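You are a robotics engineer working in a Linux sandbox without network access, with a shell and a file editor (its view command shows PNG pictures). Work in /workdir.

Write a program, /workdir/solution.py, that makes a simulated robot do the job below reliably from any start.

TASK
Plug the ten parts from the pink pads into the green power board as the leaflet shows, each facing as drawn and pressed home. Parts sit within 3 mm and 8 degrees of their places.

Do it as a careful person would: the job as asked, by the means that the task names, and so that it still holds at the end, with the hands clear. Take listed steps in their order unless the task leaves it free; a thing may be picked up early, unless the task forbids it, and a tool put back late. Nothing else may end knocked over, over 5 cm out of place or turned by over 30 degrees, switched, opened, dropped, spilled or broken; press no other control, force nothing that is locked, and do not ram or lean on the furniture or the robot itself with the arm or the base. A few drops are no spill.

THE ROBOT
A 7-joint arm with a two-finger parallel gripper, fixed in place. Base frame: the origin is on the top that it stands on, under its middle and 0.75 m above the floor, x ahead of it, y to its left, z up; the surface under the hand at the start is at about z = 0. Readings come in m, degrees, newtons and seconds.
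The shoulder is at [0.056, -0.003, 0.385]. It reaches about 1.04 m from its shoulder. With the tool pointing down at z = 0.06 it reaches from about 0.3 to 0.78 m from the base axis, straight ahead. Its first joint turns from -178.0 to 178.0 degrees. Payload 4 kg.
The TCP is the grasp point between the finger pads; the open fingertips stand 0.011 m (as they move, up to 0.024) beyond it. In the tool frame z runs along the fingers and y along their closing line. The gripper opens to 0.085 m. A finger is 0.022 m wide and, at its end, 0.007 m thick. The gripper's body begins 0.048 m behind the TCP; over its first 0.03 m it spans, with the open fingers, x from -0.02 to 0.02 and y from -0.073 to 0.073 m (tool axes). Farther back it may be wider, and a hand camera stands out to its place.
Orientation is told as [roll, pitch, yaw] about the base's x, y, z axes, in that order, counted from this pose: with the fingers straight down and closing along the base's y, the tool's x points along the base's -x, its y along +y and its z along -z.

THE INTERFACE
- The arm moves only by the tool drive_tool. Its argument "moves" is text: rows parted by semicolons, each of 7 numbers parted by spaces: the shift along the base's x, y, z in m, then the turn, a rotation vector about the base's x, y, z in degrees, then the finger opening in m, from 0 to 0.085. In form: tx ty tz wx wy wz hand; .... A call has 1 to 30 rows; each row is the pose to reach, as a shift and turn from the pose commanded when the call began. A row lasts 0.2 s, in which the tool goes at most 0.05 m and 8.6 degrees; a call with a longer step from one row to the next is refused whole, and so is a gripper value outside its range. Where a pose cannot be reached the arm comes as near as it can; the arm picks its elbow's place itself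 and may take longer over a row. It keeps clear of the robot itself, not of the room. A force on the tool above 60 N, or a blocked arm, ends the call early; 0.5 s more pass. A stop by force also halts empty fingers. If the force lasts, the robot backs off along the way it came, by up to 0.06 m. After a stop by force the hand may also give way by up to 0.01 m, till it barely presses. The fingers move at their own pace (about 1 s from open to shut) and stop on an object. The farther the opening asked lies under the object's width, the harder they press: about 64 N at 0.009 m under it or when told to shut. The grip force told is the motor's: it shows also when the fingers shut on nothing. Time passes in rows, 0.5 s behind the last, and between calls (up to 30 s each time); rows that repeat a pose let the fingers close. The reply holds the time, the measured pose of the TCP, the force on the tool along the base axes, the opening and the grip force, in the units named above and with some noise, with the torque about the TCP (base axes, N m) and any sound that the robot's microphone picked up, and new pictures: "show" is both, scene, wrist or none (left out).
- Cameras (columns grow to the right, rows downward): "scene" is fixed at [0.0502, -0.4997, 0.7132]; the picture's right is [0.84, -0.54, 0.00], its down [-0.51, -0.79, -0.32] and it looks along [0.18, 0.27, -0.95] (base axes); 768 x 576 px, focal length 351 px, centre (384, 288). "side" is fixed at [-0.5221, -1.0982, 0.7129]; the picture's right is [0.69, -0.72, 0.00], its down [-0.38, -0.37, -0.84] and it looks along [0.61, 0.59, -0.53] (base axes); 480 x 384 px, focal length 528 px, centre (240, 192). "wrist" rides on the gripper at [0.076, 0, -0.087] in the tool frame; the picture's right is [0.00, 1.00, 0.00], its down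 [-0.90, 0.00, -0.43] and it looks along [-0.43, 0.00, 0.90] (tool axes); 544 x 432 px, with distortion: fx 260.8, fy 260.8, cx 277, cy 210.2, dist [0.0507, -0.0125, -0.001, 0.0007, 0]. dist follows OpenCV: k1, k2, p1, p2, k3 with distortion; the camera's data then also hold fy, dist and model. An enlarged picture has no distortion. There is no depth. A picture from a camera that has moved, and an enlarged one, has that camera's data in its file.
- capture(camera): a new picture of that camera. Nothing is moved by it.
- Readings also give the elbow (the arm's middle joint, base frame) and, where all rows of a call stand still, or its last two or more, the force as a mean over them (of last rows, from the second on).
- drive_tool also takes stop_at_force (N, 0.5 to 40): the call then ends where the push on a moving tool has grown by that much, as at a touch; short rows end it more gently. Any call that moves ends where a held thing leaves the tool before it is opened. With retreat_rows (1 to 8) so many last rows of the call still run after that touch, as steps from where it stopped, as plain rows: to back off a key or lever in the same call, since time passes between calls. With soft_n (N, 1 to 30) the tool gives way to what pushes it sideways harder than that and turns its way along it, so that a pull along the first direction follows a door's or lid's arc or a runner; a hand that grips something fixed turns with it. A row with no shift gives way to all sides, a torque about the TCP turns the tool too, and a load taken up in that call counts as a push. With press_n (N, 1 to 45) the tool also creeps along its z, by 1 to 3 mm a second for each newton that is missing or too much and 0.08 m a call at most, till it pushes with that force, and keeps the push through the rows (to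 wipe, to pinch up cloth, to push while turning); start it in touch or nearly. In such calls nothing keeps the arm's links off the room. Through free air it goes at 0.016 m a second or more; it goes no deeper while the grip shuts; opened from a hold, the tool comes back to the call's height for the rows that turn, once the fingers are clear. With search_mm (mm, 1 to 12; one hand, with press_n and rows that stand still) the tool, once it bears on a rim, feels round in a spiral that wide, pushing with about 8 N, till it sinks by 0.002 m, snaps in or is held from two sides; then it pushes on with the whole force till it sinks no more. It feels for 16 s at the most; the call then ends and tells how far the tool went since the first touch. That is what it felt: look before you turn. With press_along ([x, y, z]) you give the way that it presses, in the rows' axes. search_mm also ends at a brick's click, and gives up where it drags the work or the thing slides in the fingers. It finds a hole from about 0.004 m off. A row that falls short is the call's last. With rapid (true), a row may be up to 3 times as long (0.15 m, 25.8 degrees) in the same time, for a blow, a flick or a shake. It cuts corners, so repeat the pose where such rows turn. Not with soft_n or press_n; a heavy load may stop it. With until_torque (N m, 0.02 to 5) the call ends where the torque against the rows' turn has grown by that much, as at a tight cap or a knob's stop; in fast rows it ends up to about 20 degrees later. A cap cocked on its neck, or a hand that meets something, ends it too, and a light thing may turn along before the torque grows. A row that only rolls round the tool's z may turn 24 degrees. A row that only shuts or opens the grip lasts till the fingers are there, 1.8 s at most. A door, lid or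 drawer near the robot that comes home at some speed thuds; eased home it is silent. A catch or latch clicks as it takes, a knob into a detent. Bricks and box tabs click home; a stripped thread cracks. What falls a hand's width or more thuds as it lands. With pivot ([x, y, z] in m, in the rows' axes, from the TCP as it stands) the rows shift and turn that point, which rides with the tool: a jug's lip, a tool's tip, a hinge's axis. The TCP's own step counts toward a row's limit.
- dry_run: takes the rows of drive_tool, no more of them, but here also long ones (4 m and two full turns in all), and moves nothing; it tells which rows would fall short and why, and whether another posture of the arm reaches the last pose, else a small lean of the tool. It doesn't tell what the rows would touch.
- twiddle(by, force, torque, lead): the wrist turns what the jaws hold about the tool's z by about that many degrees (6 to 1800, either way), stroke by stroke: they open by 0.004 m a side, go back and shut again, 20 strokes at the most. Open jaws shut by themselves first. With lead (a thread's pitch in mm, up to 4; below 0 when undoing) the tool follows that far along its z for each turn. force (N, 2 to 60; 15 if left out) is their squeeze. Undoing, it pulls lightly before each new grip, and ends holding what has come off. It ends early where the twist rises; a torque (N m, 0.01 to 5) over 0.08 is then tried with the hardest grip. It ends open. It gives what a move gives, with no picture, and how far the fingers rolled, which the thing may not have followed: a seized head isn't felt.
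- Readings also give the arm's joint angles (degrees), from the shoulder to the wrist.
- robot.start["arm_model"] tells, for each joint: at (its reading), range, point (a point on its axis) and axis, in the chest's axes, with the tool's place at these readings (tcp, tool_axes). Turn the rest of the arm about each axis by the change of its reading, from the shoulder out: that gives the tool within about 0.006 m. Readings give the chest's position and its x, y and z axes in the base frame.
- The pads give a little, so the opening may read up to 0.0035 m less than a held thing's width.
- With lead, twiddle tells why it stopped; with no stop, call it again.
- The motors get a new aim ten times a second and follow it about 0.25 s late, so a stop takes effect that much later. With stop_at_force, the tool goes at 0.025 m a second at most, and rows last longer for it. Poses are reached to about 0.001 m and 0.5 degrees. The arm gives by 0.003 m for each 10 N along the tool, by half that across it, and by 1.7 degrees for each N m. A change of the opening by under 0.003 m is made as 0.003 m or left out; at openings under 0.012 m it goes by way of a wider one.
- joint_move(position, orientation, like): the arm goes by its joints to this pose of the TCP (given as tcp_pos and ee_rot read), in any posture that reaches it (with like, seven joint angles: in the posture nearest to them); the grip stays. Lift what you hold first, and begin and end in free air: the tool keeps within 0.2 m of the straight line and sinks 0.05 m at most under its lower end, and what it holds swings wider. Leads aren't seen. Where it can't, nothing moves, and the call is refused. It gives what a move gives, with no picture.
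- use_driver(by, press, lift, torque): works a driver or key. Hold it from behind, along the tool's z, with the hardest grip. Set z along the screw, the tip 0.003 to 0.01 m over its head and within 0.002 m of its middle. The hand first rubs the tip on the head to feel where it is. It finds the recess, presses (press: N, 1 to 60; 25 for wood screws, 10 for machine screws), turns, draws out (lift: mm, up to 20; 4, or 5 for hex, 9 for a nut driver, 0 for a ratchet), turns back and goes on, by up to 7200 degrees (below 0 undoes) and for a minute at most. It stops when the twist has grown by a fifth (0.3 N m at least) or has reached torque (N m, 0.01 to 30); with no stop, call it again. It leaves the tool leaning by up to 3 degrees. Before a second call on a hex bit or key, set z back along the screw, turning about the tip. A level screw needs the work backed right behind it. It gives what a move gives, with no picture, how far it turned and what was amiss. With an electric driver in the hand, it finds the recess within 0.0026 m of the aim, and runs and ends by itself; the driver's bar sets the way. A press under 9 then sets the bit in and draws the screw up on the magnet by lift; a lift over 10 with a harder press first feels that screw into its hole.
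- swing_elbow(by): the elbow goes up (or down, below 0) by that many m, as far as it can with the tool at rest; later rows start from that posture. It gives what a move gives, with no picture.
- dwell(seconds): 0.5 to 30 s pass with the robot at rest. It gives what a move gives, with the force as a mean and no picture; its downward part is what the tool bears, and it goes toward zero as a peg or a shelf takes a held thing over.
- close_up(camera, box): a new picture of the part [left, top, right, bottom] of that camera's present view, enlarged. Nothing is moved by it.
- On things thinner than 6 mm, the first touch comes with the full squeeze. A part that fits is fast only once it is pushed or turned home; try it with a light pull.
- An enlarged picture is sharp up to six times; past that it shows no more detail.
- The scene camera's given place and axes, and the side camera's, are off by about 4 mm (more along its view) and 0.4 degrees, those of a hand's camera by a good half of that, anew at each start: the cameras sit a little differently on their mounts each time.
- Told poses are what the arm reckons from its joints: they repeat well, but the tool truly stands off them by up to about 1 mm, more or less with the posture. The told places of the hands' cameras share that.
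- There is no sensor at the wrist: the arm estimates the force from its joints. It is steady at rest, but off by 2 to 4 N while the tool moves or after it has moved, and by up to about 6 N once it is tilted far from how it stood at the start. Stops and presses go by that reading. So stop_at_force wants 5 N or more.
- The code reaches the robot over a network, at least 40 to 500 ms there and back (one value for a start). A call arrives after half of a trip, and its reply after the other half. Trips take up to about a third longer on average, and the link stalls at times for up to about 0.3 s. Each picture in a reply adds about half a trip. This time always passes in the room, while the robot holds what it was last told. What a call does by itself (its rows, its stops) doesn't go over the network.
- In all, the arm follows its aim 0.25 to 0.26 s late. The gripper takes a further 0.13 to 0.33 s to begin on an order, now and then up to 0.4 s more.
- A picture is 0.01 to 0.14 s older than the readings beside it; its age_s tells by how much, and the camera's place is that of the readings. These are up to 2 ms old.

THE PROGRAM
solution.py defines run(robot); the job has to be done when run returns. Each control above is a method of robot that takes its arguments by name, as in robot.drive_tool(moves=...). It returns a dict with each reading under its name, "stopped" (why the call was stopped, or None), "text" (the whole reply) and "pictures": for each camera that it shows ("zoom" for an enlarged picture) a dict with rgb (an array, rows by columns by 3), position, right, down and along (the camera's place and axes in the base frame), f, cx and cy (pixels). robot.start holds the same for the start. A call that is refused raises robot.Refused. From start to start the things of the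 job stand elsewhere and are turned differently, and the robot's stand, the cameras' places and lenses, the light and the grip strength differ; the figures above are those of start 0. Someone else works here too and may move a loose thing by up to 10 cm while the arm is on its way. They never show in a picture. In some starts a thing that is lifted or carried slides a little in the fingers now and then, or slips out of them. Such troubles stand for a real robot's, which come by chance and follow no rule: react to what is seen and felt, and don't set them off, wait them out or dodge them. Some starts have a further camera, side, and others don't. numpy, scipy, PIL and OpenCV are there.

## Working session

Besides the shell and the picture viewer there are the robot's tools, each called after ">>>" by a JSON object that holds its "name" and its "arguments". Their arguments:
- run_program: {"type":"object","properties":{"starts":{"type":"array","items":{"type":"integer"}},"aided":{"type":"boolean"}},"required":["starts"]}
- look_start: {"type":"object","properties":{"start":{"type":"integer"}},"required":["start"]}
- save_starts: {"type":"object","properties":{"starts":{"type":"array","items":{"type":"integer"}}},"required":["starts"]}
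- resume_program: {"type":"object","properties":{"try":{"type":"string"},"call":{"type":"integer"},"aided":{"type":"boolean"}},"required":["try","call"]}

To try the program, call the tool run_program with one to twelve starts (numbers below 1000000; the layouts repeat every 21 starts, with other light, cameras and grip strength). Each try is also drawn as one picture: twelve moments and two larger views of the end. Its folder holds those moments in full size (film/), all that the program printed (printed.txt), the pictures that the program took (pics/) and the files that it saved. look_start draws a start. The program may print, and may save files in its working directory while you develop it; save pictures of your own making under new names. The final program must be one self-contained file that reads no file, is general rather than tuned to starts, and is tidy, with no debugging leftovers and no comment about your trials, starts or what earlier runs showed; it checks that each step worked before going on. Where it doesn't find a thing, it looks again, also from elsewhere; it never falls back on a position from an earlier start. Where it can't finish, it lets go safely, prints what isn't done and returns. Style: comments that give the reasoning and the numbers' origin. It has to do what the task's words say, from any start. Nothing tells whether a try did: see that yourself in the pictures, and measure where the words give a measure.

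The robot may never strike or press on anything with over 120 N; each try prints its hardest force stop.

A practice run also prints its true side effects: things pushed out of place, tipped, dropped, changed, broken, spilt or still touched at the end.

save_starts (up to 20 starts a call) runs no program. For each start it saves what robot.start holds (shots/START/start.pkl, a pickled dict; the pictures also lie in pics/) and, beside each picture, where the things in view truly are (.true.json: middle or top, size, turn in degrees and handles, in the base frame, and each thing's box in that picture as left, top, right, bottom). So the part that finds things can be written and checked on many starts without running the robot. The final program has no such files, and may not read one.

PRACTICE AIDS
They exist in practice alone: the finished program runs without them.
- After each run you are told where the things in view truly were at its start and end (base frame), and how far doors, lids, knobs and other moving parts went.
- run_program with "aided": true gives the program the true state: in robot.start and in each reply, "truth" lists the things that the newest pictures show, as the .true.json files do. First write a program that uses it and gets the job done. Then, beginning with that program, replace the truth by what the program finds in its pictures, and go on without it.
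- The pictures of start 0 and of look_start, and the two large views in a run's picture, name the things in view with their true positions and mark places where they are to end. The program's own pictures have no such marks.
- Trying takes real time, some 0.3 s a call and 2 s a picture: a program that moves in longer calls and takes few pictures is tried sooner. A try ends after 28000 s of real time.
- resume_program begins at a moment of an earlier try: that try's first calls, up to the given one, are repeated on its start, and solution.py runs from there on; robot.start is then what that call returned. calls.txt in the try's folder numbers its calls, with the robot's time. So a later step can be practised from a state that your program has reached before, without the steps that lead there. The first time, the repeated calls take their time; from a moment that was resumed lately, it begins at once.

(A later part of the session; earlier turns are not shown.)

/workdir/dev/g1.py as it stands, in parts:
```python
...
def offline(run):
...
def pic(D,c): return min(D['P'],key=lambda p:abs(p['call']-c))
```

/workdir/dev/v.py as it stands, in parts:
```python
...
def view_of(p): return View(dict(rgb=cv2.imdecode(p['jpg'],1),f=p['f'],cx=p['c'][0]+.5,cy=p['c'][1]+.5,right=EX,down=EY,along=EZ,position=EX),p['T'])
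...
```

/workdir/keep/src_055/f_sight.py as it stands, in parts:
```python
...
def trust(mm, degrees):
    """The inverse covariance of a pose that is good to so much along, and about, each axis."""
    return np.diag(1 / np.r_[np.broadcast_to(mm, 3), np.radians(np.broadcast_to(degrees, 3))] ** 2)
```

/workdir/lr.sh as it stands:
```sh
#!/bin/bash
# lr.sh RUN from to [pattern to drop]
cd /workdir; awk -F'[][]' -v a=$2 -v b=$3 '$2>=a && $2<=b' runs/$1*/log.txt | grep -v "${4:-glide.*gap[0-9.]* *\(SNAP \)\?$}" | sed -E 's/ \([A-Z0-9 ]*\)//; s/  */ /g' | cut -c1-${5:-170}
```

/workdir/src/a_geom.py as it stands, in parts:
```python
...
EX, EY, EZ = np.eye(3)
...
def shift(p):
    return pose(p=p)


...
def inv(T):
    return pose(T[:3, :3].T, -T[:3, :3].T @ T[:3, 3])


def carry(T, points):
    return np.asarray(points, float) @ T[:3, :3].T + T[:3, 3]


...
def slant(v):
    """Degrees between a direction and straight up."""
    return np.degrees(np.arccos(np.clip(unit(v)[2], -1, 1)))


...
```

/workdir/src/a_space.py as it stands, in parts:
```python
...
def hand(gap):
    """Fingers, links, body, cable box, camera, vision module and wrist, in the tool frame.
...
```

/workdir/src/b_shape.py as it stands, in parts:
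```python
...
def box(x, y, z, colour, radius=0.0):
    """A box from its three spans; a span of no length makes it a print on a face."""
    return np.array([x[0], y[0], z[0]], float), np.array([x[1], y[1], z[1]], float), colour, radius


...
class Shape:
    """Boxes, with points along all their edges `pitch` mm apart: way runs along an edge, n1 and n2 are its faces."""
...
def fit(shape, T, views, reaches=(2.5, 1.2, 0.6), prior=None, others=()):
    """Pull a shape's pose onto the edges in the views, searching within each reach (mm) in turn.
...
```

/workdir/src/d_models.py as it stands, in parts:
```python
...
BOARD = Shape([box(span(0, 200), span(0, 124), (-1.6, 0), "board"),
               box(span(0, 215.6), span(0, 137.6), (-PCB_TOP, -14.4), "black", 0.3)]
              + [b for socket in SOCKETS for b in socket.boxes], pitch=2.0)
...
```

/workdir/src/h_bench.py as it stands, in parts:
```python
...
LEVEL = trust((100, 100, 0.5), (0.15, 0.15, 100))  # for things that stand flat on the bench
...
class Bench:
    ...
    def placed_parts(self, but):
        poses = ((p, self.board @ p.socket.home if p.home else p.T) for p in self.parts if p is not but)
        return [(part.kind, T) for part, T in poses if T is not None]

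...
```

```bash
cd /workdir && cat src/e_arm.py
```

```text
# ----------------------------------------------------------------------------
# The arm
# ----------------------------------------------------------------------------

class Mishap(Exception):
    """A step did not work; the job looks again and tries anew."""


class Slipped(Mishap):
    """The part has left the fingers."""


class Moved(Mishap):
    """The board or a pad is no longer where it was."""


class Unseen(Mishap):
    """The held part does not show as it should."""


class Lost(Mishap):
    """A part is not to be found, or not to be got at."""


TOOL_DOWN = np.diag([-1.0, 1.0, -1.0])
# The hand camera's mount as specified; how it really sits is measured on the board.
CAMERA = pose(np.array([[0, 1, 0], [-0.9026, 0, -0.4305], [-0.4305, 0, 0.9026]]).T, (76, 0, -87))
# The camera sees the fingertips 34 degrees off the tool's axis; a sight at 11 degrees is well clear of them.
SIGHT = turn(EY, -11) @ EZ
ROOM = 10.0  # that the hand keeps from all things on its way from one place to another


class Joints:
    """Forward and inverse kinematics, from the arm's own description. Angles in radians."""

    # Degrees kept from each joint's end stop, so that the short straight moves never meet one.
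    SPARE = np.array([8, 6, 8, 2, 10, 4, 10])

    def __init__(self, start):
        model = start["arm_model"]
        chest = pose(np.array(start["chest axes"]).T, 1000 * np.array(start["chest position"]))
        self.at, self.limits = np.radians(model["at"]), np.radians(model["range"])
        self.points = carry(chest, 1000 * np.array(model["point"]))
        self.axes = unit(np.array(model["axis"]) @ chest[:3, :3].T)
        self.tool = chest @ pose(squared_up(np.array(model["tool_axes"]).T), 1000 * np.array(model["tcp"]))
        upright, points, _ = self.forward(np.zeros(7))
        self.shoulder, self.upright = np.r_[points[0, :2], points[1, 2]], upright[:3, :3]
        self.upper, self.fore, self.hand = np.diff([*points[1::2, 2], upright[2, 3]])

    def forward(self, q):
        """The tool's pose, and a point on each joint's axis with that axis."""
        T, points, axes = np.eye(4), [], []
        turns = Rotation.from_rotvec(self.axes * (q - self.at)[:, None]).as_matrix()
        for R, point, axis in zip(turns, self.points, self.axes):
            points.append(carry(T, point))
            axes.append(T[:3, :3] @ axis)
            T = T @ about(point, R)
        return T @ self.tool, np.array(points), np.array(axes)

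    def follow(self, q, T):
        """The posture nearest to q that reaches T, or None."""
        for _ in range(10):
            now, points, axes = self.forward(q)
            error = difference(T, now) * [1, 1, 1, 300, 300, 300]
            if np.abs(error).max() < 0.3:
                return q if (self.room(q) > self.SPARE / 2).all() else None
            J = np.c_[np.cross(axes, now[:3, 3] - points), 300 * axes].T
            q = q + J.T @ np.linalg.solve(J @ J.T + 10 * np.eye(6), error)
        return None

    def room(self, q):
        return np.degrees(np.minimum(q - self.limits[:, 0], self.limits[:, 1] - q))

    def best(self, T, near=None):
        """The easiest posture for T and its cost (inf: out of reach), taking the links as straight."""
        reach = T[:3, 3] - self.hand * T[:3, 2] - self.shoulder
        d = np.linalg.norm(reach)
        bend = (d * d - self.upper ** 2 - self.fore ** 2) / (2 * self.upper * self.fore)
        if not -1 < bend < 0.95:  # an elbow straighter than 18 degrees moves the tool poorly
            return None, np.inf
        # The elbow lies on a circle about the line from shoulder to wrist; keep it on the upper half.
        swing = np.radians(np.arange(-60, 61, 5.0))[:, None]
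        out = (d * d + self.upper ** 2 - self.fore ** 2) / (2 * d)
        aside = unit(np.cross(reach, EZ))
        elbow = reach * out / d + np.sqrt(self.upper ** 2 - out ** 2) * (
            np.cos(swing) * np.cross(aside, reach / d) + np.sin(swing) * aside)
        z3, z4 = elbow / self.upper, (reach - elbow) / self.fore
        hinge = unit(np.cross(z3, z4))

        def euler(M):
            return np.stack([np.arctan2(M[:, 1, 2], M[:, 0, 2]), np.arccos(np.clip(M[:, 2, 2], -1, 1)),
                             np.arctan2(M[:, 2, 1], -M[:, 2, 0])], 1)

        shoulder = euler(np.stack([np.cross(hinge, z3), hinge, z3], 2)) * [1, 1, -1]
        wrist = euler(np.stack([np.cross(hinge, z4), hinge, z4], 1) @ T[:3, :3] @ self.upright.T) * [-1, 1, -1]
        q = np.concatenate([np.c_[shoulder, np.full(len(swing), np.arccos(bend)), w]
                            for w in (wrist, wrist * [1, -1, 1] + [np.pi, 0, np.pi])])
        q = (q + np.pi) % (2 * np.pi) - np.pi
        room = self.room(q)
        cost = np.tile(swing[:, 0], 2) ** 2 + (np.maximum(1 - room / 30, 0) ** 2).sum(1) + (q[:, 5] < 0)
        cost += np.maximum(1 - np.abs(q[:, 5]) / 0.25, 0)  # a straight wrist spins at each small move
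        if near is not None:
            cost += 0.04 * ((q - near) ** 2).sum(1)
        cost[(room < self.SPARE).any(1)] = np.inf
        return q[cost.argmin()], cost.min()

    def posture(self, T, near=None):
        q, cost = self.best(T, near)
        return self.follow(q, T) if np.isfinite(cost) else None

    def between(self, a, b):
        """Postures from a to b, bent so that the tool keeps near the straight line and leans little."""
        A, B = self.forward(a)[0], self.forward(b)[0]
        way, bounds = [], (self.limits + np.radians(np.outer(self.SPARE, (0.5, -0.5)))).T
        for share in np.linspace(0, 1, self.legs(a, b) + 1)[1:-1]:
            q = even = a + share * (b - a)
            wanted = A + share * (B - A)
            for _ in range(6):
                T, points, axes = self.forward(q)
                # A radian of lean counts as 150 mm of distance, a radian of any joint as 60.
                J = np.c_[np.cross(axes, T[:3, 3] - points), 150 * np.cross(axes, T[:3, 2]), 60 * np.eye(7)].T
                error = np.r_[wanted[:3, 3] - T[:3, 3], 150 * (unit(wanted[:3, 2]) - T[:3, 2]), 60 * (even - q)]
                q = np.clip(q + np.linalg.lstsq(J, error)[0], *bounds)
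            way.append(q)
        return [a, *way, b]

    @staticmethod
    def legs(a, b):
        """Into how many joint moves to part a way so that the tool bows out by 30 mm at the most."""
        return int(np.ceil((np.abs(b - a) / np.radians([35, 25, 40, 35, 45, 40, 120])).max() - 0.01))

    def bulk(self, q, carried):
        """The solids of the forearm, and of all that the tool carries, in this posture."""
        T, points, axes = self.forward(q)
        along = unit(points[5] - points[3])
        across = unit(np.cross(axes[3], along))
        forearm = pose(np.array([across, np.cross(along, across), along]).T, points[3])
        return np.concatenate([placed(T, carried), placed(forearm, solids(((-52, 52), (-60, 60), (-50, self.fore))))])


class Arm:
    """The robot's controls in mm and poses. T is the tool as measured, aim as last commanded."""

    def __init__(self, robot):
        self.robot, self.joints = robot, Joints(robot.start)
        self.lens = robot.start["pictures"]["wrist"]
        self.camera = CAMERA
        self.snapped = False
        self.note(robot.start)
        self.aim, self.opening = self.T, min(self.gap, 85)

    def note(self, reply):
        """Take in a reply's readings, and whether a snap was heard or the part was lost."""
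        self.T = pose(Rotation.from_euler("xyz", reply["ee_rot"], degrees=True).as_matrix() @ TOOL_DOWN,
                      1000 * np.array(reply["tcp_pos"]))
        self.q, self.gap = np.radians(reply["joint angles"]), 1000 * reply["finger_gap"]
        self.force, self.squeeze = np.array(reply["force"]), reply["gripper_force"]
        heard = [line for line in reply["text"].splitlines() if line.startswith("heard")]
        self.snapped |= any(word in line for line in heard for word in ("snap", "click"))
        self.stopped = reply["stopped"]
        if self.stopped:
            self.aim = self.T
            if "left the tool" in self.stopped:
                raise Slipped("the part slipped out of the fingers")

    def glide(self, T, pace=20.0, opening=None, detour=(), **options):
        """Go straight to T at `pace` mm a row, after the shifts of a detour; tells whether the move ran to its end."""
        self.opening = self.opening if opening is None else opening
        step = difference(T, self.aim) * [1, 1, 1, *[180 / np.pi] * 3]
        count = int(np.clip(np.ceil(max(np.linalg.norm(step[:3]) / pace, np.linalg.norm(step[3:]) / 5)), 1, 27))
        shares = np.minimum(np.arange(1, count + 2) / count, 1)  # a last row at rest lets the arm settle
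        steps = [np.r_[aside, 0, 0, 0] for aside in detour] + [share * step for share in shares]
        rows = [np.r_[step[:3] / 1000, step[3:], self.opening / 1000] for step in steps]
        try:
            reply = self.robot.drive_tool(moves="; ".join(" ".join(f"{v:.5f}" for v in row) for row in rows), **options)
        except self.robot.Refused as refusal:
            raise Mishap(f"a move was refused: {refusal}")
        self.aim = T
        self.note(reply)
        return not self.stopped

    def settle(self, T, ways=(EX, EY), point=np.zeros(3)):
        """Go to T in free air, until a point of the tool is within 0.3 mm of its place along these ways.

        The arm makes no step under 1 mm, so it lands anywhere within 0.6 mm of its aim and cannot be
        nudged from there. It can step aside and land anew, though; about one landing in three is good.
        """
        if not np.allclose(T, self.aim):
            self.glide(T)
        drift = np.zeros(3)
        for count in range(12):
            error = carry(self.T, point) - carry(T, point)
            if np.linalg.norm(error + drift) > 4:
                raise Mishap("the tool fell short of its place")
            if np.linalg.norm(ways @ error) < 0.25 + 0.02 * count and np.linalg.norm(error) < 1:
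                return
            # What goes beyond that scatter, or comes again and again, is an error of the aim as kept here.
            error -= 0.75 * np.clip(error, -0.6, 0.6)
            self.aim, drift = shift(error) @ self.aim, drift + error
            self.glide(T, detour=[2.5 * unit(np.array([1, np.tan(2.4 * count)])[:len(ways)] @ ways)])

    def grip(self, opening):
        self.opening = float(np.clip(opening, 0, 85))
        self.note(self.robot.drive_tool(moves=f"0 0 0 0 0 0 {self.opening / 1000:.4f}"))

    def is_clear(self, postures, carried, obstacles):
        """Whether the hand has room all along the way through these postures."""
        way = [postures[0]]
        for a, b in zip(postures, postures[1:]):
            # No point of the hand is farther than these levers (mm) from each joint.
            count = int(np.abs(b - a) @ [700, 700, 500, 500, 300, 350, 110] / 25) + 2
            way += list(np.linspace(a, b, count)[1:])
        chunks = ([self.joints.bulk(q, carried) for q in way[first::4]] for first in range(min(4, len(way))))
        return all(clearance(np.concatenate(chunk), obstacles)[0] > ROOM for chunk in chunks)

    def escape(self, q, carried, obstacles):
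        """The postures of the shortest straight way from a tight place to where the hand has room."""
        ways = [turn(EZ, azimuth) @ turn(EY, lean) @ EZ for lean in (0, 30, 60, 90) for azimuth in range(0, 360, 30)]
        steps = np.arange(0, 76, 5)[:, None, None] * np.array(ways)
        gaps = clearance(self.joints.bulk(q, carried), obstacles, steps.reshape(-1, 3), ROOM + 4).reshape(-1, len(ways))
        gaps[np.minimum.accumulate(gaps) < min(gaps[0, 0] - 0.5, ROOM)] = -np.inf  # it must not get tighter first
        for row in (5, 10, 15) * int(gaps[0, 0] <= ROOM):
            for way in np.argsort(-gaps[row], kind="stable")[:(gaps[row] > ROOM + 1).sum()]:
                out = self.joints.follow(q, shift(steps[row, way]) @ self.joints.forward(q)[0])
                if out is not None and self.is_clear([out], carried, obstacles):
                    return [q, out]
        return [q]

    def exits(self, q, carried, obstacles):
        """Ways from a posture to ever more room, with their costs: up, and away from what is tall."""
        start = self.escape(q, carried, obstacles)
        yield 0, start
        q, tall = start[-1], obstacles[obstacles[:, 3, 2] > 45]
        for lift, aside in ((30, 0), (80, 0), (170, 0), (10, 60), (50, 120), (140, 120), (220, 220)):
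            steps = np.array([turn(EZ, azimuth) @ (aside, 0, lift) for azimuth in range(0, 360, 30 if aside else 360)])
            for step in steps[np.argsort(-clearance(self.joints.bulk(q, carried), tall, steps, 300))]:
                out = self.joints.follow(q, shift(step) @ self.joints.forward(q)[0])
                if out is not None and self.is_clear([q, out], carried, obstacles):
                    yield lift + 2 * aside, start + [out]
                    break

    def route(self, goal, carried, obstacles):
        """Postures that lead to the goal through free air, as low and as straight as will do."""
        ends = itertools.product(*(self.exits(q, carried, obstacles) for q in (self.q, goal)))
        ends = [(out, back[::-1]) for (_, out), (_, back) in sorted(ends, key=lambda pair: pair[0][0] + pair[1][0])]
        for out, back in ends:
            middle = self.joints.between(out[-1], back[0])
            if self.is_clear(middle, carried, obstacles):
                return out + middle[1:-1] + back
        # A detour leans the upper arm back and opens the elbow, which raises the hand.
        usual, scatter = [0, -0.3, 0, -0.3, 0, 0.2, 0], [0.25, 0.2, 0.2, 0.3, 0.2, 0.4, 0.3]
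        bends = np.random.default_rng(0).normal(usual, scatter, (300, 7))
        for bend, (out, back) in zip(sorted(bends, key=np.linalg.norm), itertools.cycle(ends[::-1][:12])):
            middle = [out[-1], (out[-1] + back[0]) / 2 + bend, back[0]]
            if (self.joints.room(middle[1]) > 0).all() and self.is_clear(middle, carried, obstacles):
                return out + middle[1:-1] + back
        raise Mishap("no clear way for the arm")

    def travel(self, goal, obstacles, load=solids()):
        """Go to a posture by the joints, in legs so short that the robot keeps to the checked way."""
        way = self.route(goal, np.concatenate([hand(self.gap), load]), obstacles)
        for a, b in zip(way, way[1:]):
            for q in np.linspace(a, b, self.joints.legs(a, b) + 1)[1:]:
                T = self.joints.forward(q)[0]
                try:
                    reply = self.robot.joint_move(
                        position=(T[:3, 3] / 1000).tolist(), like=np.degrees(q).tolist(),
                        orientation=Rotation.from_matrix(T[:3, :3] @ TOOL_DOWN).as_euler("xyz", degrees=True).tolist())
                except self.robot.Refused:
                    self.glide(T)  # over one leg the straight way is much the same
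                else:
                    self.aim = T
                    self.note(reply)
                if self.stopped or np.linalg.norm(self.T[:3, 3] - T[:3, 3]) > 10:
                    raise Mishap(f"the arm did not get through: {self.stopped}")

    def face(self, target, distance, obstacles, taken=(), screens=solids(), load=solids()):
        """Bring the camera to where it sees the target past the screens, from another side than those taken."""
        options = []
        for lean, azimuth in itertools.product((14, 26, 38), range(0, 360, 30)):
            outward = turn(EZ, azimuth) @ turn(EY, lean)
            apart = min((slant((eye - target) @ outward) for eye in taken), default=90)
            beam = placed(pose(outward, target), solids(((-4, 4), (-4, 4), (10, distance))))
            # Views 40 degrees apart fix the depth about as well as the other two directions.
            fault = max(40 - apart, 0) / 8 + abs(lean - 26) / 40 + (8 - clearance(beam, screens, enough=8)[0]) / 6
            for yaw in range(0, 360, 30):
                R = turn(EZ, yaw) @ TOOL_DOWN
                R = turn(np.cross(outward[:, 2], R @ SIGHT), np.degrees(np.arccos(-outward[:, 2] @ R @ SIGHT))) @ R
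                T = pose(R, target + distance * outward[:, 2] - R @ CAMERA[:3, 3])
                q, cost = self.joints.best(T, self.q)
                if np.isfinite(cost):
                    options.append((fault + cost + 0.15 * np.abs(q - self.q).sum(), T))
        carried = np.concatenate([hand(self.gap), load])
        for _, T in sorted(options, key=lambda option: option[0]):
            q = self.joints.posture(T, self.q)
            if q is not None and self.is_clear([q], carried, obstacles):
                return self.travel(q, obstacles, load)
        if distance > 350:
            raise Mishap("no place to look from")
        self.face(target, 1.3 * distance, obstacles, taken, screens, load)

    def look(self, target, width):
        """A picture from the hand camera, enlarged to show `width` mm across at the target."""
        x, y, z = carry(inv(self.T @ self.camera), target)
        whole = np.array(self.lens["rgb"].shape[1::-1], float)
        size = np.clip(width * self.lens["f"] / z / whole[0], 1 / 6, 0.95) * whole
        middle = self.lens["f"] * np.array([x, y]) / z + [self.lens["cx"], self.lens["cy"]]
        corner = np.clip(middle - size / 2, 0, whole - size)
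        reply = self.robot.close_up(camera="wrist", box=np.r_[corner, corner + size].tolist())
        # The camera's place is taken from the tool's, so that what it sees is right for the fingers.
        return View(reply["pictures"]["zoom"], self.T @ self.camera)
```

```bash
cd /workdir && ./lr.sh 057_start325 835 895 XXXX 330
```

```text
[851] PUSH terminal plug (0.4,0.7)7.0@2 6.4@6 6.3@10 6.3@16 6.2@20 6.2@24 [2/6.2] -0.2@17 -0.2@21 [2/-0.2] -0.3@26 [2/-0.3] -0.3@31 [2/-0.3] -0.3@35 [2/-0.3] -0.4@38 [2/-0.5] -0.9@40 [1/-0.9] -3.7@41 [1/-3.6] -3.6@3 no 41
[852] held [-0.2,0.5,-0.1] [0.3,-1.4,0.1] 0.62 grip 20.8 62N
[855] board [-0.4,-0.9,5.1] 0.41
[856] held [-0.1,0.5,-0.1] [0.2,-1.1,0.1] 0.49 grip 20.8 62N
[857] glide z67.2 aim70.0 xy [0.2,2.4] F [2.0,6.0,-11.0] gap20.8 
[857] !! insert Mishap the tool fell short of its place
[866] held [0.3,0.2,0.2] [0.1,-0.3,0.1] 0.56 grip 20.8 61N
[867] glide z40.6 aim40.6 xy [-0.3,0.2] F [1.0,-1.0,-3.0] gap20.8 
[868] glide z40.9 aim40.6 xy [-0.2,0.0] F [0.0,-3.0,-3.0] gap20.8 
[869] glide z32.1 aim28.6 xy [0.4,-0.1] F [-0.0,-0.0,1.0] gap20.8 
[870] grip 26.8 -> 26.4 0N F [-0.6,-3.2,-3.9]
[872] put_down done
[874] recovered
[893] board [65.7,-435.2,22.0] -83.4
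```

```bash
cd /workdir && cat dev/v.py && cat dev/g1.py && ls runs/057_start325* | head && sed -n 825,875p runs/057_start325*/calls.txt | cut -c1-160
```

```text
# v.py run call... : show pictures (with overlay) taken at these calls; call suffix r = raw
exec(open('/workdir/dev/data.py').read())
K={k.name:k.shape for k in KIND.values()}; K['board']=BOARD; K['pad0'],K['pad1']=(p.shape for p in PADS)
def view_of(p): return View(dict(rgb=cv2.imdecode(p['jpg'],1),f=p['f'],cx=p['c'][0]+.5,cy=p['c'][1]+.5,right=EX,down=EY,along=EZ,position=EX),p['T'])
if __name__=='__main__':
    d=glob.glob('/workdir/runs/%s*'%sys.argv[1])[0]; D=pickle.load(open(d+'/log.pkl','rb')); ims=[]
    for a in sys.argv[2:]:
        c=int(a.rstrip('r')); p=min(D['P'],key=lambda p:abs(p['call']-c)); v=view_of(p); im=v.rgb.copy()
        if not a.endswith('r'):
            for n,T in p['items']: draw(v,K[n],T,img=im)
        ims.append(im)
    mont(ims,'pics/m1.png',2 if len(ims)<5 else 3)
exec(open('/workdir/dev/v.py').read().split("if __name__")[0])
def offline(run):
    d=glob.glob('/workdir/runs/%s*'%run)[0]; s=int(d.split('start')[1]); D=pickle.load(open(d+'/log.pkl','rb'))
    class R: pass
    rr=R(); rr.start=pickle.load(open(f'/workdir/shots/{s%21}/start.pkl','rb')); arm=Arm(rr); arm.camera=D['cam']; b=Bench(arm)
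    b.board=D['board']; b.pads=[(PADS[i],T) for i,T in D['pads']]; b.stand=D['stand']; b.row=D['row']; b.balance=D['bal']; b.clutter=placed(b.row,CLUTTER); b.calibrated=True
    for p,(T,h) in zip(b.parts,D['parts']): p.T,p.home=T,h
    if int(d.split('/')[-1][:3])<45: x,y=b.parts[7:9]; x.T,x.home,y.T,y.home=y.T,y.home,x.T,x.home
    if len(b.stand)==1 and b.pads:
        V=[view_of(p) for p in D['P'][:4]]; grid=level_grid(b.row[:3,3],800,4,3); b.find_stand(V,grid); D['stand']=b.stand; pickle.dump(D,open(d+'/log.pkl','wb'))
    return b,D
def pic(D,c): return min(D['P'],key=lambda p:abs(p['call']-c))
calls.txt
film
film.png
log.pkl
log.txt
pics
printed.txt
solution.py
825 1578.4 s close_up
826 1579.0 s close_up
827 1580.9 s drive_tool
828 1582.4 s drive_tool
829 1583.9 s drive_tool
830 1585.4 s drive_tool
831 1586.9 s drive_tool
832 1588.4 s drive_tool
833 1589.8 s drive_tool
834 1591.3 s drive_tool
835 1591.7 s close_up
836 1593.4 s drive_tool
837 1594.9 s drive_tool
838 1595.3 s close_up
839 1597.0 s drive_tool
840 1597.4 s close_up
841 1599.2 s drive_tool
842 1599.5 s close_up
843 1601.3 s drive_tool
844 1601.7 s close_up
845 1603.4 s drive_tool
846 1603.8 s close_up
847 1605.5 s drive_tool
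848 1605.9 s close_up
849 1607.6 s drive_tool
850 1608.0 s close_up
851 1610.7 s drive_tool
852 1611.1 s close_up
853 1614.1 s drive_tool
854 1614.5 s close_up
855 1615.1 s close_up
856 1615.8 s close_up
857 1617.3 s drive_tool
858 1619.2 s drive_tool
859 1620.5 s drive_tool
860 1622.7 s joint_move
861 1625.7 s joint_move
862 1629.1 s joint_move
863 1631.7 s joint_move
864 1635.0 s joint_move
865 1636.2 s joint_move
866 1636.6 s close_up
867 1639.3 s drive_tool
868 1640.8 s drive_tool
869 1644.3 s drive_tool
870 1646.2 s drive_tool
871 1648.3 s drive_tool
872 1650.0 s drive_tool
873 1651.9 s drive_tool
874 1653.5 s drive_tool
875 1657.1 s joint_move
```

```bash
cd /workdir && cat dev/hook.py dev/r1.py
```

```text
import pickle,time,traceback
LOG=[]; PICS=[]
def say(*a):
    LOG.append('[%d] '%CALLS[0]+' '.join(str(x) for x in a))
CALLS=[0]
def r(v,n=1): return str(np.round(v,n).tolist()).replace(' ','')
class Spy:
    def __init__(s,robot): s._r=robot
    def __getattr__(s,k):
        v=getattr(s._r,k)
        if k in('start','Refused'): return v
        def call(**kw):
            try: out=v(**kw)
            except s._r.Refused as e:
                say('REFUSED',k,e); raise
            CALLS[0]+=1; return out
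        return call
def _wrap(cls,name,after):
    f=getattr(cls,name)
    def g(self,*a,**k):
        try: out=f(self,*a,**k)
        except Mishap as e:
            say('!!',name,type(e).__name__,e); raise
        after(self,out,*a,**k); return out
    setattr(cls,name,g)
_fit=fit; LAST=[]
def fit(*a,**k):
    o=_fit(*a,**k); LAST[:]=[o]; return o
_lk=likeliest; LL=[]
def likeliest(*a,**k):
    o=_lk(*a,**k); LL[:]=[o]; return o
_plan=plan
def plan(b,p):
    t0=time.time(); g,site=o=_plan(b,p)
    if g is None: say('PLAN NOROOM',p.name,r(p.T[:3,3]),'%.0fs'%(time.time()-t0)); return o
    goal,direct=site.T,site.pushed; a,c=p.T@g.G,goal@g.G
    say('PLAN %s at %s tilt%.0f %s w%.1f bite%.1f ax%d lean %.0f/%.0f cam%s tip %s'%(p.name,r(p.T[:3,3]),slant(p.T[:3,2]),('dir' if direct else 'SEAT' if site.threaded else 'TWO>%.0f'%slant(goal[:3,2]))+' %.0fs'%(time.time()-t0),g.width,g.bite,np.abs(g.G[:3,1]).argmax(),slant(-a[:3,2]),slant(-c[:3,2]),'up' if c[2,0]>0 else 'dn',r(carry(g.G,fingertip(g.width)*EZ))))
    return o
def keep(tag,items):
    v=PICS[-1]; v['tag']=tag; v['items']=items
def _look(s,v,t,w):
    PICS.append(dict(jpg=cv2.imencode('.jpg',v.rgb,[1,95])[1],f=v.f,c=v.centre,T=v.T,tool=s.T,q=s.q,gap=s.gap,call=CALLS[0],tag='',items=[]))
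_wrap(Arm,'look',_look)
def _glide(s,o,T,*a,**k):
    j=CUR[0]
    if j is not None:
        if j.held is not None: t=j.bench.off_home(j.part,s.T@j.held)[0]
        else: t=carry(inv(j.bench.board@j.part.socket.home),carry(s.T,fingertip(0)*EZ))-j.part.kind.crown
        CURVE.append(('(%.1f,%.1f)'%tuple(t[:2]) if len(CURVE)==0 or s.snapped else '')+'%.1f@%.0f'%(t[2],s.force[2]-IDLE[0])+('STOP' if s.stopped else '')); return
    if k or (a and a[0]<2): say('   glide z%.1f aim%.1f'%(s.T[2,3],T[2,3]),'xy',r(s.T[:2,3]-T[:2,3]),'F',r(s.force,0),'gap%.1f'%s.gap,'SNAP'*s.snapped,(s.stopped or '')[:12])
_wrap(Arm,'glide',_glide)
_wrap(Arm,'grip',lambda s,o,w: say('   grip %.1f -> %.1f %.0fN F'%(w,s.gap,s.squeeze),r(s.force)))
_wrap(Arm,'travel',lambda *a,**k: None)
def _ins(s,o,p):
    f=LL[0]; say('inspect',p.name,o,'%.2f/%.2f'%(f.match,f.share),r(f.T[:3,3]))
    for v in PICS[-4:]:
        if not v['tag']: v['tag']='insp'; v['items']=[(p.kind.name,f.T)]
_wrap(Bench,'inspect',_ins)
_wrap(Bench,'spot',lambda s,o,v,w=None: say('spot missing',[p.name for p in s.parts if p.T is None and not p.home]))
_wrap(Bench,'find_board',lambda s,o,*a,**k: say('board',r(s.board[:3,3]),r(heading(s.board[:3,0]))))
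def _wp(s,o,**k):
    if CUR[0] is not None: CURVE.append("[%.0f/%.1f]"%(slant((s.arm.T@s.held)[:3,2]),s.height())); keep("held",[(s.part.kind.name,s.arm.T@s.held)]); return
    d=difference(s.held,inv(s.grasp.G)); T=s.arm.T@s.held; sh=_fit(s.part.kind.shape,T,[View(dict(rgb=cv2.imdecode(PICS[-1]['jpg'],1),f=PICS[-1]['f'],cx=PICS[-1]['c'][0]+.5,cy=PICS[-1]['c'][1]+.5,right=EX,down=EY,along=EZ,position=EX),PICS[-1]['T'])],(.6,),(T,trust(.01,.01)),s.in_view()[:1])[1]
    say('  held',r(d[:3]),r(np.degrees(d[3:])),'%.2f'%sh,'grip %.1f %.0fN'%(s.arm.gap,s.arm.squeeze)); keep('held',[(s.part.kind.name,T)]); PICS[-1]['G']=s.grasp.G
_wrap(Job,'watch_part',_wp)
PB=[None]
def _wb(s,o):
    T=s.bench.board; h=s.part.socket.home[:3,3]; say('  board',r(carry(T,h)-carry(T if PB[0] is None else PB[0],h)),'%.2f'%LAST[0][1]); PB[0]=T; keep('board',[('board',T)])
_wrap(Job,'watch_board',_wb)
_lower=Job.lower
def lower(s,*a,**k):
    o=_lower(s,*a,**k)
    return o
Job.lower=lower
CURVE=[]
_push=Job.push
IDLE=[0]
def push(s,low,idle):
    CURVE[:]=[]; CUR[0]=s; IDLE[0]=idle
    try: o=_push(s,low,idle)
    finally: CUR[0]=None
    say('  PUSH',s.part.name,' '.join(CURVE),'SNAP' if s.arm.snapped else 'no %.0f'%o); return o
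Job.push=push
CUR=[None]
_wrap(Job,'watch',lambda s,o,sh,T,p: sh is BOARD or (say('  watch pad %.2f'%LAST[0][1],r(carry(o@inv(T),p)-p)),keep('pad',[('pad%d'%[q.shape for q in PADS].index(sh),o)])))
_wrap(Bench,'shows_home',lambda s,o,p,v: (say('  shows_home',p.name,o,'%.2f'%LAST[0][1],r(difference(inv(s.board@p.socket.home)@LAST[0][0],np.eye(4))*[1,1,1,57,57,57])),keep('home',[(p.kind.name,LAST[0][0])])))
_wrap(Bench,'follow_pads',lambda s,o,p: say('  pad %.2f'%LAST[0][1],r(min((LAST[0][0][:3,3]-T[:3,3] for _,T in s.pads),key=np.linalg.norm))))
_wrap(Job,'recover',lambda s,o: say('recovered'))
_wrap(Job,'comes_free',lambda s,o,*a: o or say('STUCK'))
for n in('pick','draw_out','insert','press','put_down','stand','shove','drag'): _wrap(Job,n,lambda s,o,*a,n=n: say(n,'done'))
_drag=Job.drag
def drag(s,tool,opening,stroke,twist):
    say('DRAG',s.part.name,'open',opening,r(stroke[:2]),twist,'from',r(carry(s.part.T,s.part.kind.body)),'top %.1f'%tool[2,3]); return _drag(s,tool,opening,stroke,twist)
Job.drag=drag
def dump(job):
    open('log.txt','w').write('\n'.join(LOG)+'\n'); b=job.bench
    pickle.dump(dict(P=PICS,row=b.row,board=b.board,pads=[(PADS.index(p),T) for p,T in b.pads],stand=b.stand,parts=[(p.T,p.home) for p in b.parts],cam=job.arm.camera,bal=b.balance),open('log.pkl','wb'))
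_run=run
def run(robot):
    t=time.time(); jobs=[]; init=Job.__init__
    def keepjob(s,rb): init(s,rb); jobs.append(s)
    Job.__init__=keepjob
    try: _run(Spy(robot))
    except Exception: print(traceback.format_exc()[-600:])
    dump(jobs[0]); print([int(p.home) for p in jobs[0].bench.parts],round(time.time()-t),'s real')
```

```bash
cd /workdir && python - <<'E'
exec(open('dev/g1.py').read())
import glob
d=glob.glob('runs/057_start325*')[0]
fs=sorted(glob.glob(d+'/pics/*.png'))
print(len(fs), fs[-3:], [f for f in fs if '85' in f][:10])
b,D=offline('057_start325')
for c in (826,835,838,850,852,854,855,856):
    p=pic(D,c); print(c,p['call'],p['tag'],np.round(p['tool'][:3,3],1))
E
python dev/v.py 057_start325 826 850 852 854 855 856
```

```text
292 ['runs/057_start325/pics/989_zoom.png', 'runs/057_start325/pics/997_zoom.png', 'runs/057_start325/pics/998_zoom.png'] ['runs/057_start325/pics/851_zoom.png', 'runs/057_start325/pics/858_zoom.png']
826 826 held [  55.4 -502.5   71.2]
835 835 held [  56.5 -502.6   62.3]
838 838 held [  56.3 -501.9   55.9]
850 850 held [  55.4 -502.6   52.1]
852 852 held [  54.6 -502.5   52.7]
854 854  [  55.5 -500.8   65.6]
855 855 board [  55.5 -500.8   65.6]
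856 856 held [  55.5 -500.8   65.6]
```

View /workdir/pics/m1.png

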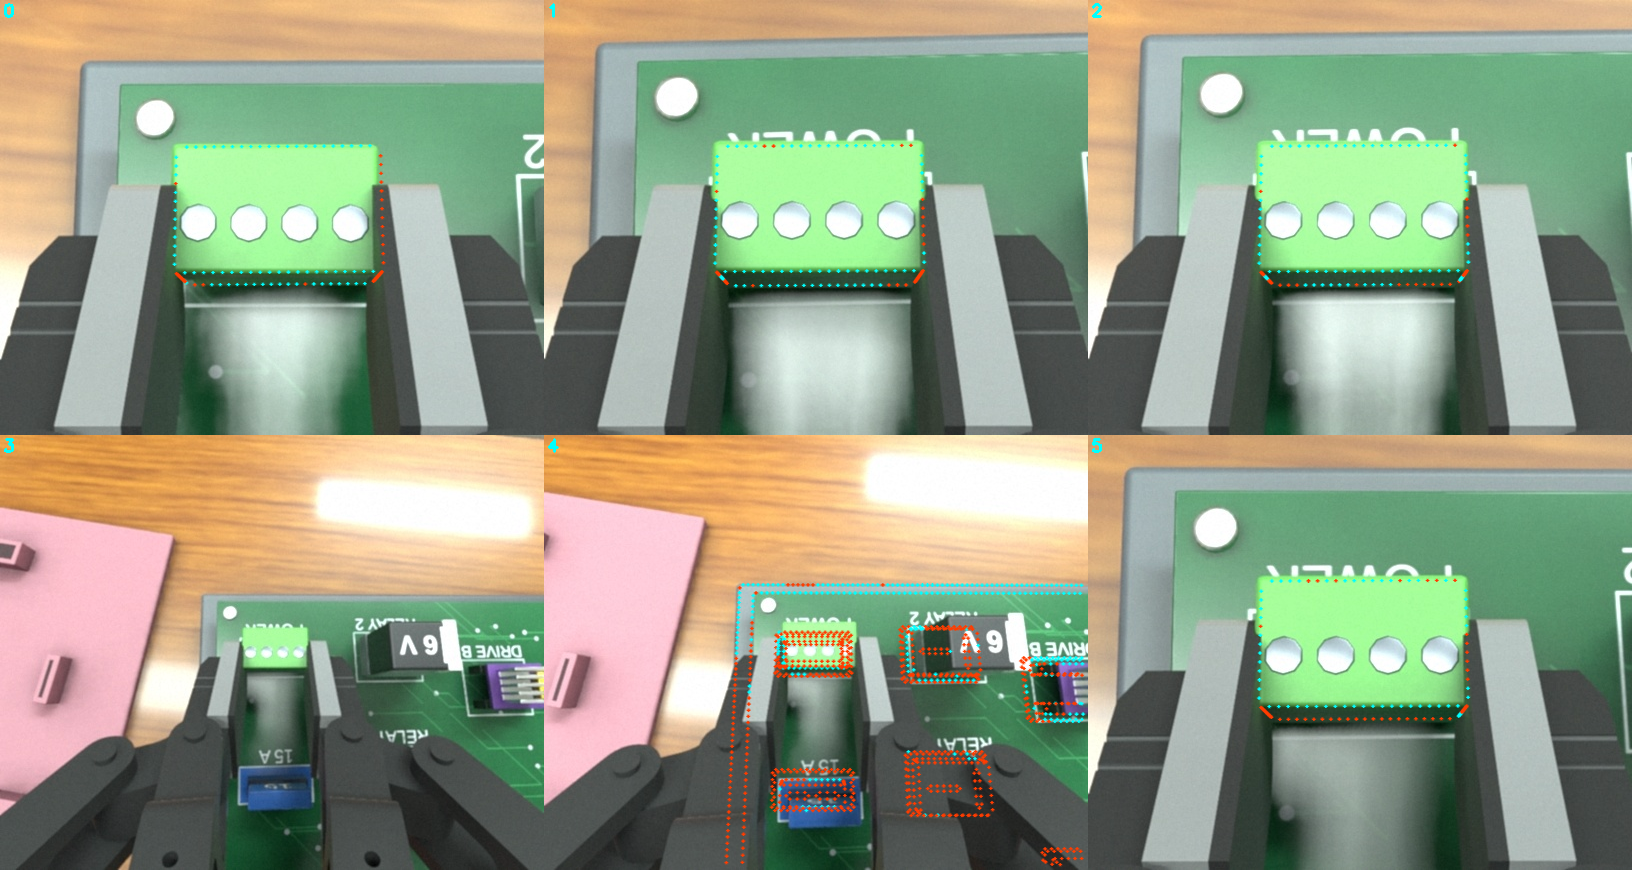

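```bash
cd /workdir && cat src/f_sight.py && python - <<'E'
exec(open('dev/g1.py').read())
b,D=offline('057_start325')
where=[T for p in D['P'] if p['call']<=826 for n,T in p['items'] if n=='board'][-1]
b.board=where
p=pic(D,854); v=view_of(p)
h=pic(D,852); held=inv(h['tool'])@h['items'][0][1]
kind=b.parts[-1].kind
b.parts[-1].home=False; b.parts[-1].T=None
fingers=[box(*np.c_[m-hf,m+hf],"black") for *_,m,hf in hand(p['gap'])[:6]]
others=[(Shape(fingers,pitch=50),p['tool']),(kind.shape,p['tool']@held)]+[(k.shape,T) for k,T in b.placed_parts(None)]
pins=(h['tool']@held)[:3,3]
print('stayed',fit(BOARD,where,[v],(4,2,1),(where,LEVEL),others)[1])
for S in (where,shift(.8*16*EZ)@where, shift(13*EZ)@where):
    T,s=fit(BOARD,S,[v],(8,4,2,1),(S,trust(3,6)),others); print(s,carry(T@inv(where),pins)-pins,slant(T[:3,2]))
E
```

```text
# ----------------------------------------------------------------------------
# Finding a part's pose from its colours
# ----------------------------------------------------------------------------

# Colours in a picture that is balanced so that the pads come out as PINK.
PINK, WOOD = (170, 120, 132), (150, 100, 45)
PAINTS = dict(black=(40, 41, 42), white=(220, 224, 223), yellow=(224, 204, 40), navy=(53, 100, 179),
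              purple=(89, 52, 127), teal=(30, 94, 100), blue=(59, 131, 228), red=(201, 53, 48),
              green=(110, 209, 97), gold=(208, 170, 57), metal=(180, 186, 184))
BLACK, *SHINY = (list(PAINTS).index(name) for name in ("black", "gold", "metal"))
SURE = 2.0  # the most that one pixel may say for or against a colour (a log of odds)
BINS = (48, 48, 16)


def colour_bins(rgb):
    """Bin by the logs of red / green, blue / green and brightness: shade shifts only the last."""
    r, g, b = np.moveaxis(np.log(np.minimum(rgb, 300) + 12), -1, 0)  # the 12 calms the grain of dark pixels
    index = [(r - g + 1.2) / 3, (b - g + 1.6) / 3, (np.maximum(np.maximum(r, g), b) - 2.6) / 3.2]
    return np.ravel_multi_index([(v * n).astype(int) for v, n in zip(index, BINS)], BINS, mode="clip")


def density(rgb, blur):
    counts = np.bincount(colour_bins(rgb).ravel(), minlength=np.prod(BINS)).reshape(BINS)
    return gaussian_filter(counts / max(counts.sum(), 1), blur, mode="nearest").ravel()


@functools.cache
def paint_densities():
    """How each paint may look: lit directly or by what the pads and the wood throw back, with gloss or glare."""
    def linear(colour):
        return (np.array(colour) / 255) ** 2.2

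    where, direct, strength, glaring, sheen = np.random.default_rng(0).random((5, 30000, 1))
    bounce = 0.5 * np.where(where < 0.7, linear(PINK), linear(WOOD))
    light = (bounce + direct ** 0.7 * (1 - bounce)) * 0.45 * 3.7 ** strength
    gloss = np.where(glaring < 0.12, 0.5 * sheen ** 2, light * (0.007 + 0.032 * sheen))
    looks = (255 * (linear(paint) * light + gloss) ** (1 / 2.2) for paint in PAINTS.values())
    return np.array([density(rgb, (1, 1, 0.6)) for rgb in looks])


@functools.cache
def paint_numbers(shape):
    """Each box's place in PAINTS, or one past the end for colours that tell nothing."""
    return np.array([list(PAINTS).index(b[2]) if b[2] in PAINTS else len(PAINTS) for b in shape.boxes])


class Evidence:
    """What each pixel of a view says for each paint, against the colours that surround the target.

    Pixels within `radius` of the target do not count as surroundings. Those that show one of the
    other shapes say nothing, unless it is a pad or the bare board, which no part resembles.
    """

    def __init__(self, view, balance, target, radius=0, others=()):
        self.view, self.eye = view, view.T[:3, 3]
        depth = carry(inv(view.T), target)[2]
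        self.scale = max(round(0.4 * view.f / depth), 1)  # pixels of about 0.4 mm are fine enough
        self.grain = self.scale * depth / view.f
        w, h = view.size // self.scale
        rgb = cv2.resize(view.rgb[:h * self.scale, :w * self.scale], (w, h), interpolation=cv2.INTER_AREA) * balance
        self.pixels = (np.dstack(np.meshgrid(np.arange(w), np.arange(h))) + 0.5) * self.scale - 0.5
        self.depth, self.taken, self.says = np.full((h, w), np.inf), np.zeros((h, w), bool), np.zeros((h, w))
        for shape, T in others:
            self.leave_out(shape, T)
        far = np.linalg.norm(self.pixels - view.project(target), axis=2) * depth / view.f > radius
        around = rgb[far & ~self.taken][::3]
        usual = density(np.concatenate([around * shade for shade in (1, 1, 0.7, 0.5, 0.35)]), (0.8, 0.8, 0.8))
        odds = (paint_densities() + 1e-5) / (usual + 0.03 * paint_densities().sum(0) + 4e-5)
        odds[SHINY] = 0.5 + 0.5 * odds[SHINY]  # these often mirror their surroundings
        # So do glossy black faces, dimly: no dark pixel (under about 80) speaks against black.
        dark = np.arange(len(usual)) % BINS[2] <= 9
        odds[BLACK, dark] = np.maximum(odds[BLACK, dark], 1)
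        table = np.c_[np.clip(np.log(odds), -SURE, SURE).T / SURE, np.zeros(len(usual))]
        self.says = np.float32(table)[colour_bins(rgb)]
        self.says[self.taken] = self.says[[0, -1]] = self.says[:, [0, -1]] = 0

    def leave_out(self, shape, T):
        cells, boxes, far = self.covered(shape, T)
        self.depth[cells] = far
        self.taken[cells] = np.array([b[2] not in ("pink", "board") for b in shape.boxes])[boxes]
        self.says[self.taken] = 0

    def covered(self, shape, T):
        """The cells in which a shape shows in front of the others, which of its boxes shows there, and how far."""
        corners = self.view.project(carry(T, shape.corners)) / self.scale
        (left, top), (right, bottom) = np.clip([corners.min(0), corners.max(0) + 2], 0, 1e4).astype(int)
        back, window = inv(T), np.s_[top:bottom, left:right]
        first, far = shape.hit(carry(back, self.eye), self.view.rays(self.pixels[window]) @ back[:3, :3].T)
        rows, columns = np.nonzero(far < self.depth[window])
        return (rows + top, columns + left), first[rows, columns], far[rows, columns]

    def rate(self, shape, T):
        """How much of a shape's picture (mm2) has the right colours, less how much has wrong ones; and its area."""
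        cells, boxes, _ = self.covered(shape, T)
        paints = paint_numbers(shape)[boxes]
        counts = np.where(np.isin(paints, SHINY), 0.3, paints < len(PAINTS)) * ~self.taken[cells]
        return np.array([self.says[(*cells, paints)].sum(), counts.sum()]) * self.grain ** 2

    def rate_many(self, shape, R, middles):
        """The first figure of rate, roughly, for many turns and places of the shape's middle."""
        ways, points, boxes, areas = shape.aspects
        aspect = (np.float32(np.einsum("nij,ni->nj", R, self.eye - middles)) @ ways.T).argmax(1)
        back = inv(self.view.T)
        c = points[aspect] @ np.float32(back[:3, :3] @ R).transpose(0, 2, 1) + np.float32(carry(back, middles))[:, None]
        h, w, n = self.says.shape
        column, row = (np.clip((c[..., k] / c[..., 2] * self.view.f + self.view.centre[k] + 0.5) / self.scale,
                               0, most - 1).astype(int) for k, most in enumerate((w, h)))
        said = self.says.ravel()[(row * w + column) * n + paint_numbers(shape)[boxes][aspect]]
        return said.mean(1) * areas[aspect]

    def heat(self, kind, grid):
        """How much more of each of a kind's telling colours shows at each point of a level grid than around it."""
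        cells = (self.view.project(grid) + 0.5) / self.scale - 0.5
        blur = 0.5 * kind.radius / (grid[0, 1, 0] - grid[0, 0, 0])
        shares = []
        for name in kind.tells:
            shown = sample(np.maximum(self.says[..., list(PAINTS).index(name)], 0) ** 2, cells)
            shares.append(cv2.GaussianBlur(shown, (0, 0), blur) - 1.5 * cv2.GaussianBlur(shown, (0, 0), 3 * blur))
        # Its main colour has to show; the small patches of the others may be hidden or outshone.
        return (np.maximum(shares[0], 0) * np.maximum(shares[1:], 0.02).prod(0)) ** (1 / len(shares))


def guesses(kind, evidence, T, spread, most=8):
    """Distinct likely poses near T, by hill climbing from many random ones.

    spread holds, as rows, the shifts (mm) and turns (radians) by which the pose may be off; turns
    of a radian or more mean that the part may lie any way up.
    """
    shape, chance = kind.shape, np.random.default_rng(0)
    tumbled = np.abs(spread[:, 3:]).max() >= 1

    def rated(R, p):
        return R, p, sum(e.rate_many(shape, R, p) for e in evidence)

    def shaken(R, p, mm, degrees):
        sizes = (np.linalg.norm(spread.reshape(-1, 2, 3), axis=2) / [mm, np.radians(degrees)]).max(1)
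        steps = chance.normal(size=(len(p), len(spread))) @ (spread / np.maximum(sizes, 1)[:, None])
        return rated(Rotation.from_rotvec(steps[:, 3:]).as_matrix() @ R, p + steps[:, :3])

    def climbed(R, p, score, rounds, mm, degrees):
        for _ in range(rounds):
            new = shaken(R, p, mm, degrees)
            better = new[2] > score
            R[better], p[better], score[better] = (values[better] for values in new)
        return R, p, score

    def best(R, p, score, count, degrees):
        order = np.argsort(-score)[:600]
        likeness = np.max([R[order].reshape(-1, 9) @ (R[order] @ S[:3, :3]).reshape(-1, 9).T for S in kind.turns], 0)
        order = order[~np.triu(likeness > 1 + 2 * np.cos(np.radians(degrees)) + 1e-6, 1).any(0)][:count]
        return R[order], p[order], score[order]

    R, p, score = shaken(T[:3, :3], np.tile(carry(T, shape.middle), (3000, 1)), 100, 360)
    if tumbled:
        # Once the place is roughly known, spend the guesses on the turn.
        p = np.median(p[np.argsort(-score)[:40]], axis=0) + chance.normal(0, 2, (8000, 3))
        found = climbed(*best(*rated(Rotation.random(len(p), chance).as_matrix(), p), 500, 0), 12, 1.2, 8)
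        found = best(*climbed(*best(*found, 120, 15), 20, 0.7, 5), 30, 25)
        # A boxy part looks much the same after quarter turns about its body, so try those of the best too.
        R, p, _ = best(*found, 6, 25)
        turned = R[:, None] @ Rotation.create_group("O").as_matrix()
        p = p[:, None] + (R[:, None] - turned) @ (kind.body - shape.middle)
        found = map(np.concatenate, zip(found, rated(turned.reshape(-1, 3, 3), p.reshape(-1, 3))))
    else:
        found = best(R, p, score, 100, 0)
    apart = 20 if tumbled else 5
    R, p, score = best(*climbed(*best(*climbed(*found, 25, 0.7, 5), 24, apart), 50, 0.3, 2.5), most, apart)
    return [pose(r, c - r @ shape.middle) for r, c, s in zip(R, p, score) if s >= score[0] - 0.3 * abs(score[0])]


class Sighting:
    """A pose fitted to the edges, with how well the colours match (-1 to 1) and the share of edges met."""

    def __init__(self, kind, evidence, T, others, prior=None):
        self.T, self.share = fit(kind.shape, T, [e.view for e in evidence], (2, 1.2, 0.6), prior, others)
        self.right, self.area = sum(e.rate(kind.shape, self.T) for e in evidence)
        self.match, self.prior = self.right / (self.area + 20), prior


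def likeliest(kind, evidence, starts, others, shakes=0):
    """The best of the fits from these (pose, prior) pairs; shaking it gets it out of near misses."""
    def merit(s):
        return 0.6 * s.right / most + s.share

    found = [Sighting(kind, evidence, T, others, prior) for T, prior in starts]
    most, chance = max(max(abs(s.right) for s in found), 1), np.random.default_rng(0)
    best = max(found, key=merit)
    for count in range(shakes):
        if count > 3 and best.share > 0.72:
            break
        size = (1 + count % 2) * np.array([0.4, 0.4, 0.4, 0.08, 0.08, 0.08])
        T = nudged(best.T @ shift(kind.body), chance.normal(0, size)) @ shift(-kind.body)
        best = max(best, Sighting(kind, evidence, T, others, best.prior), key=merit)
    return best


def anyhow(mm):
    """The spread, for guesses, of a part that is within so many mm of a place and may lie any way up."""
    return np.diag([mm, mm, mm, 3, 3, 3.0])
stayed 0.422056706197846
0.4944557215671182 [ 0.75  1.46 11.72] 4.178238345221826
0.493744339061485 [ 0.73  1.43 11.73] 4.140193668667754
0.4949422000613239 [ 0.73  1.44 11.72] 4.1389972953379015
```

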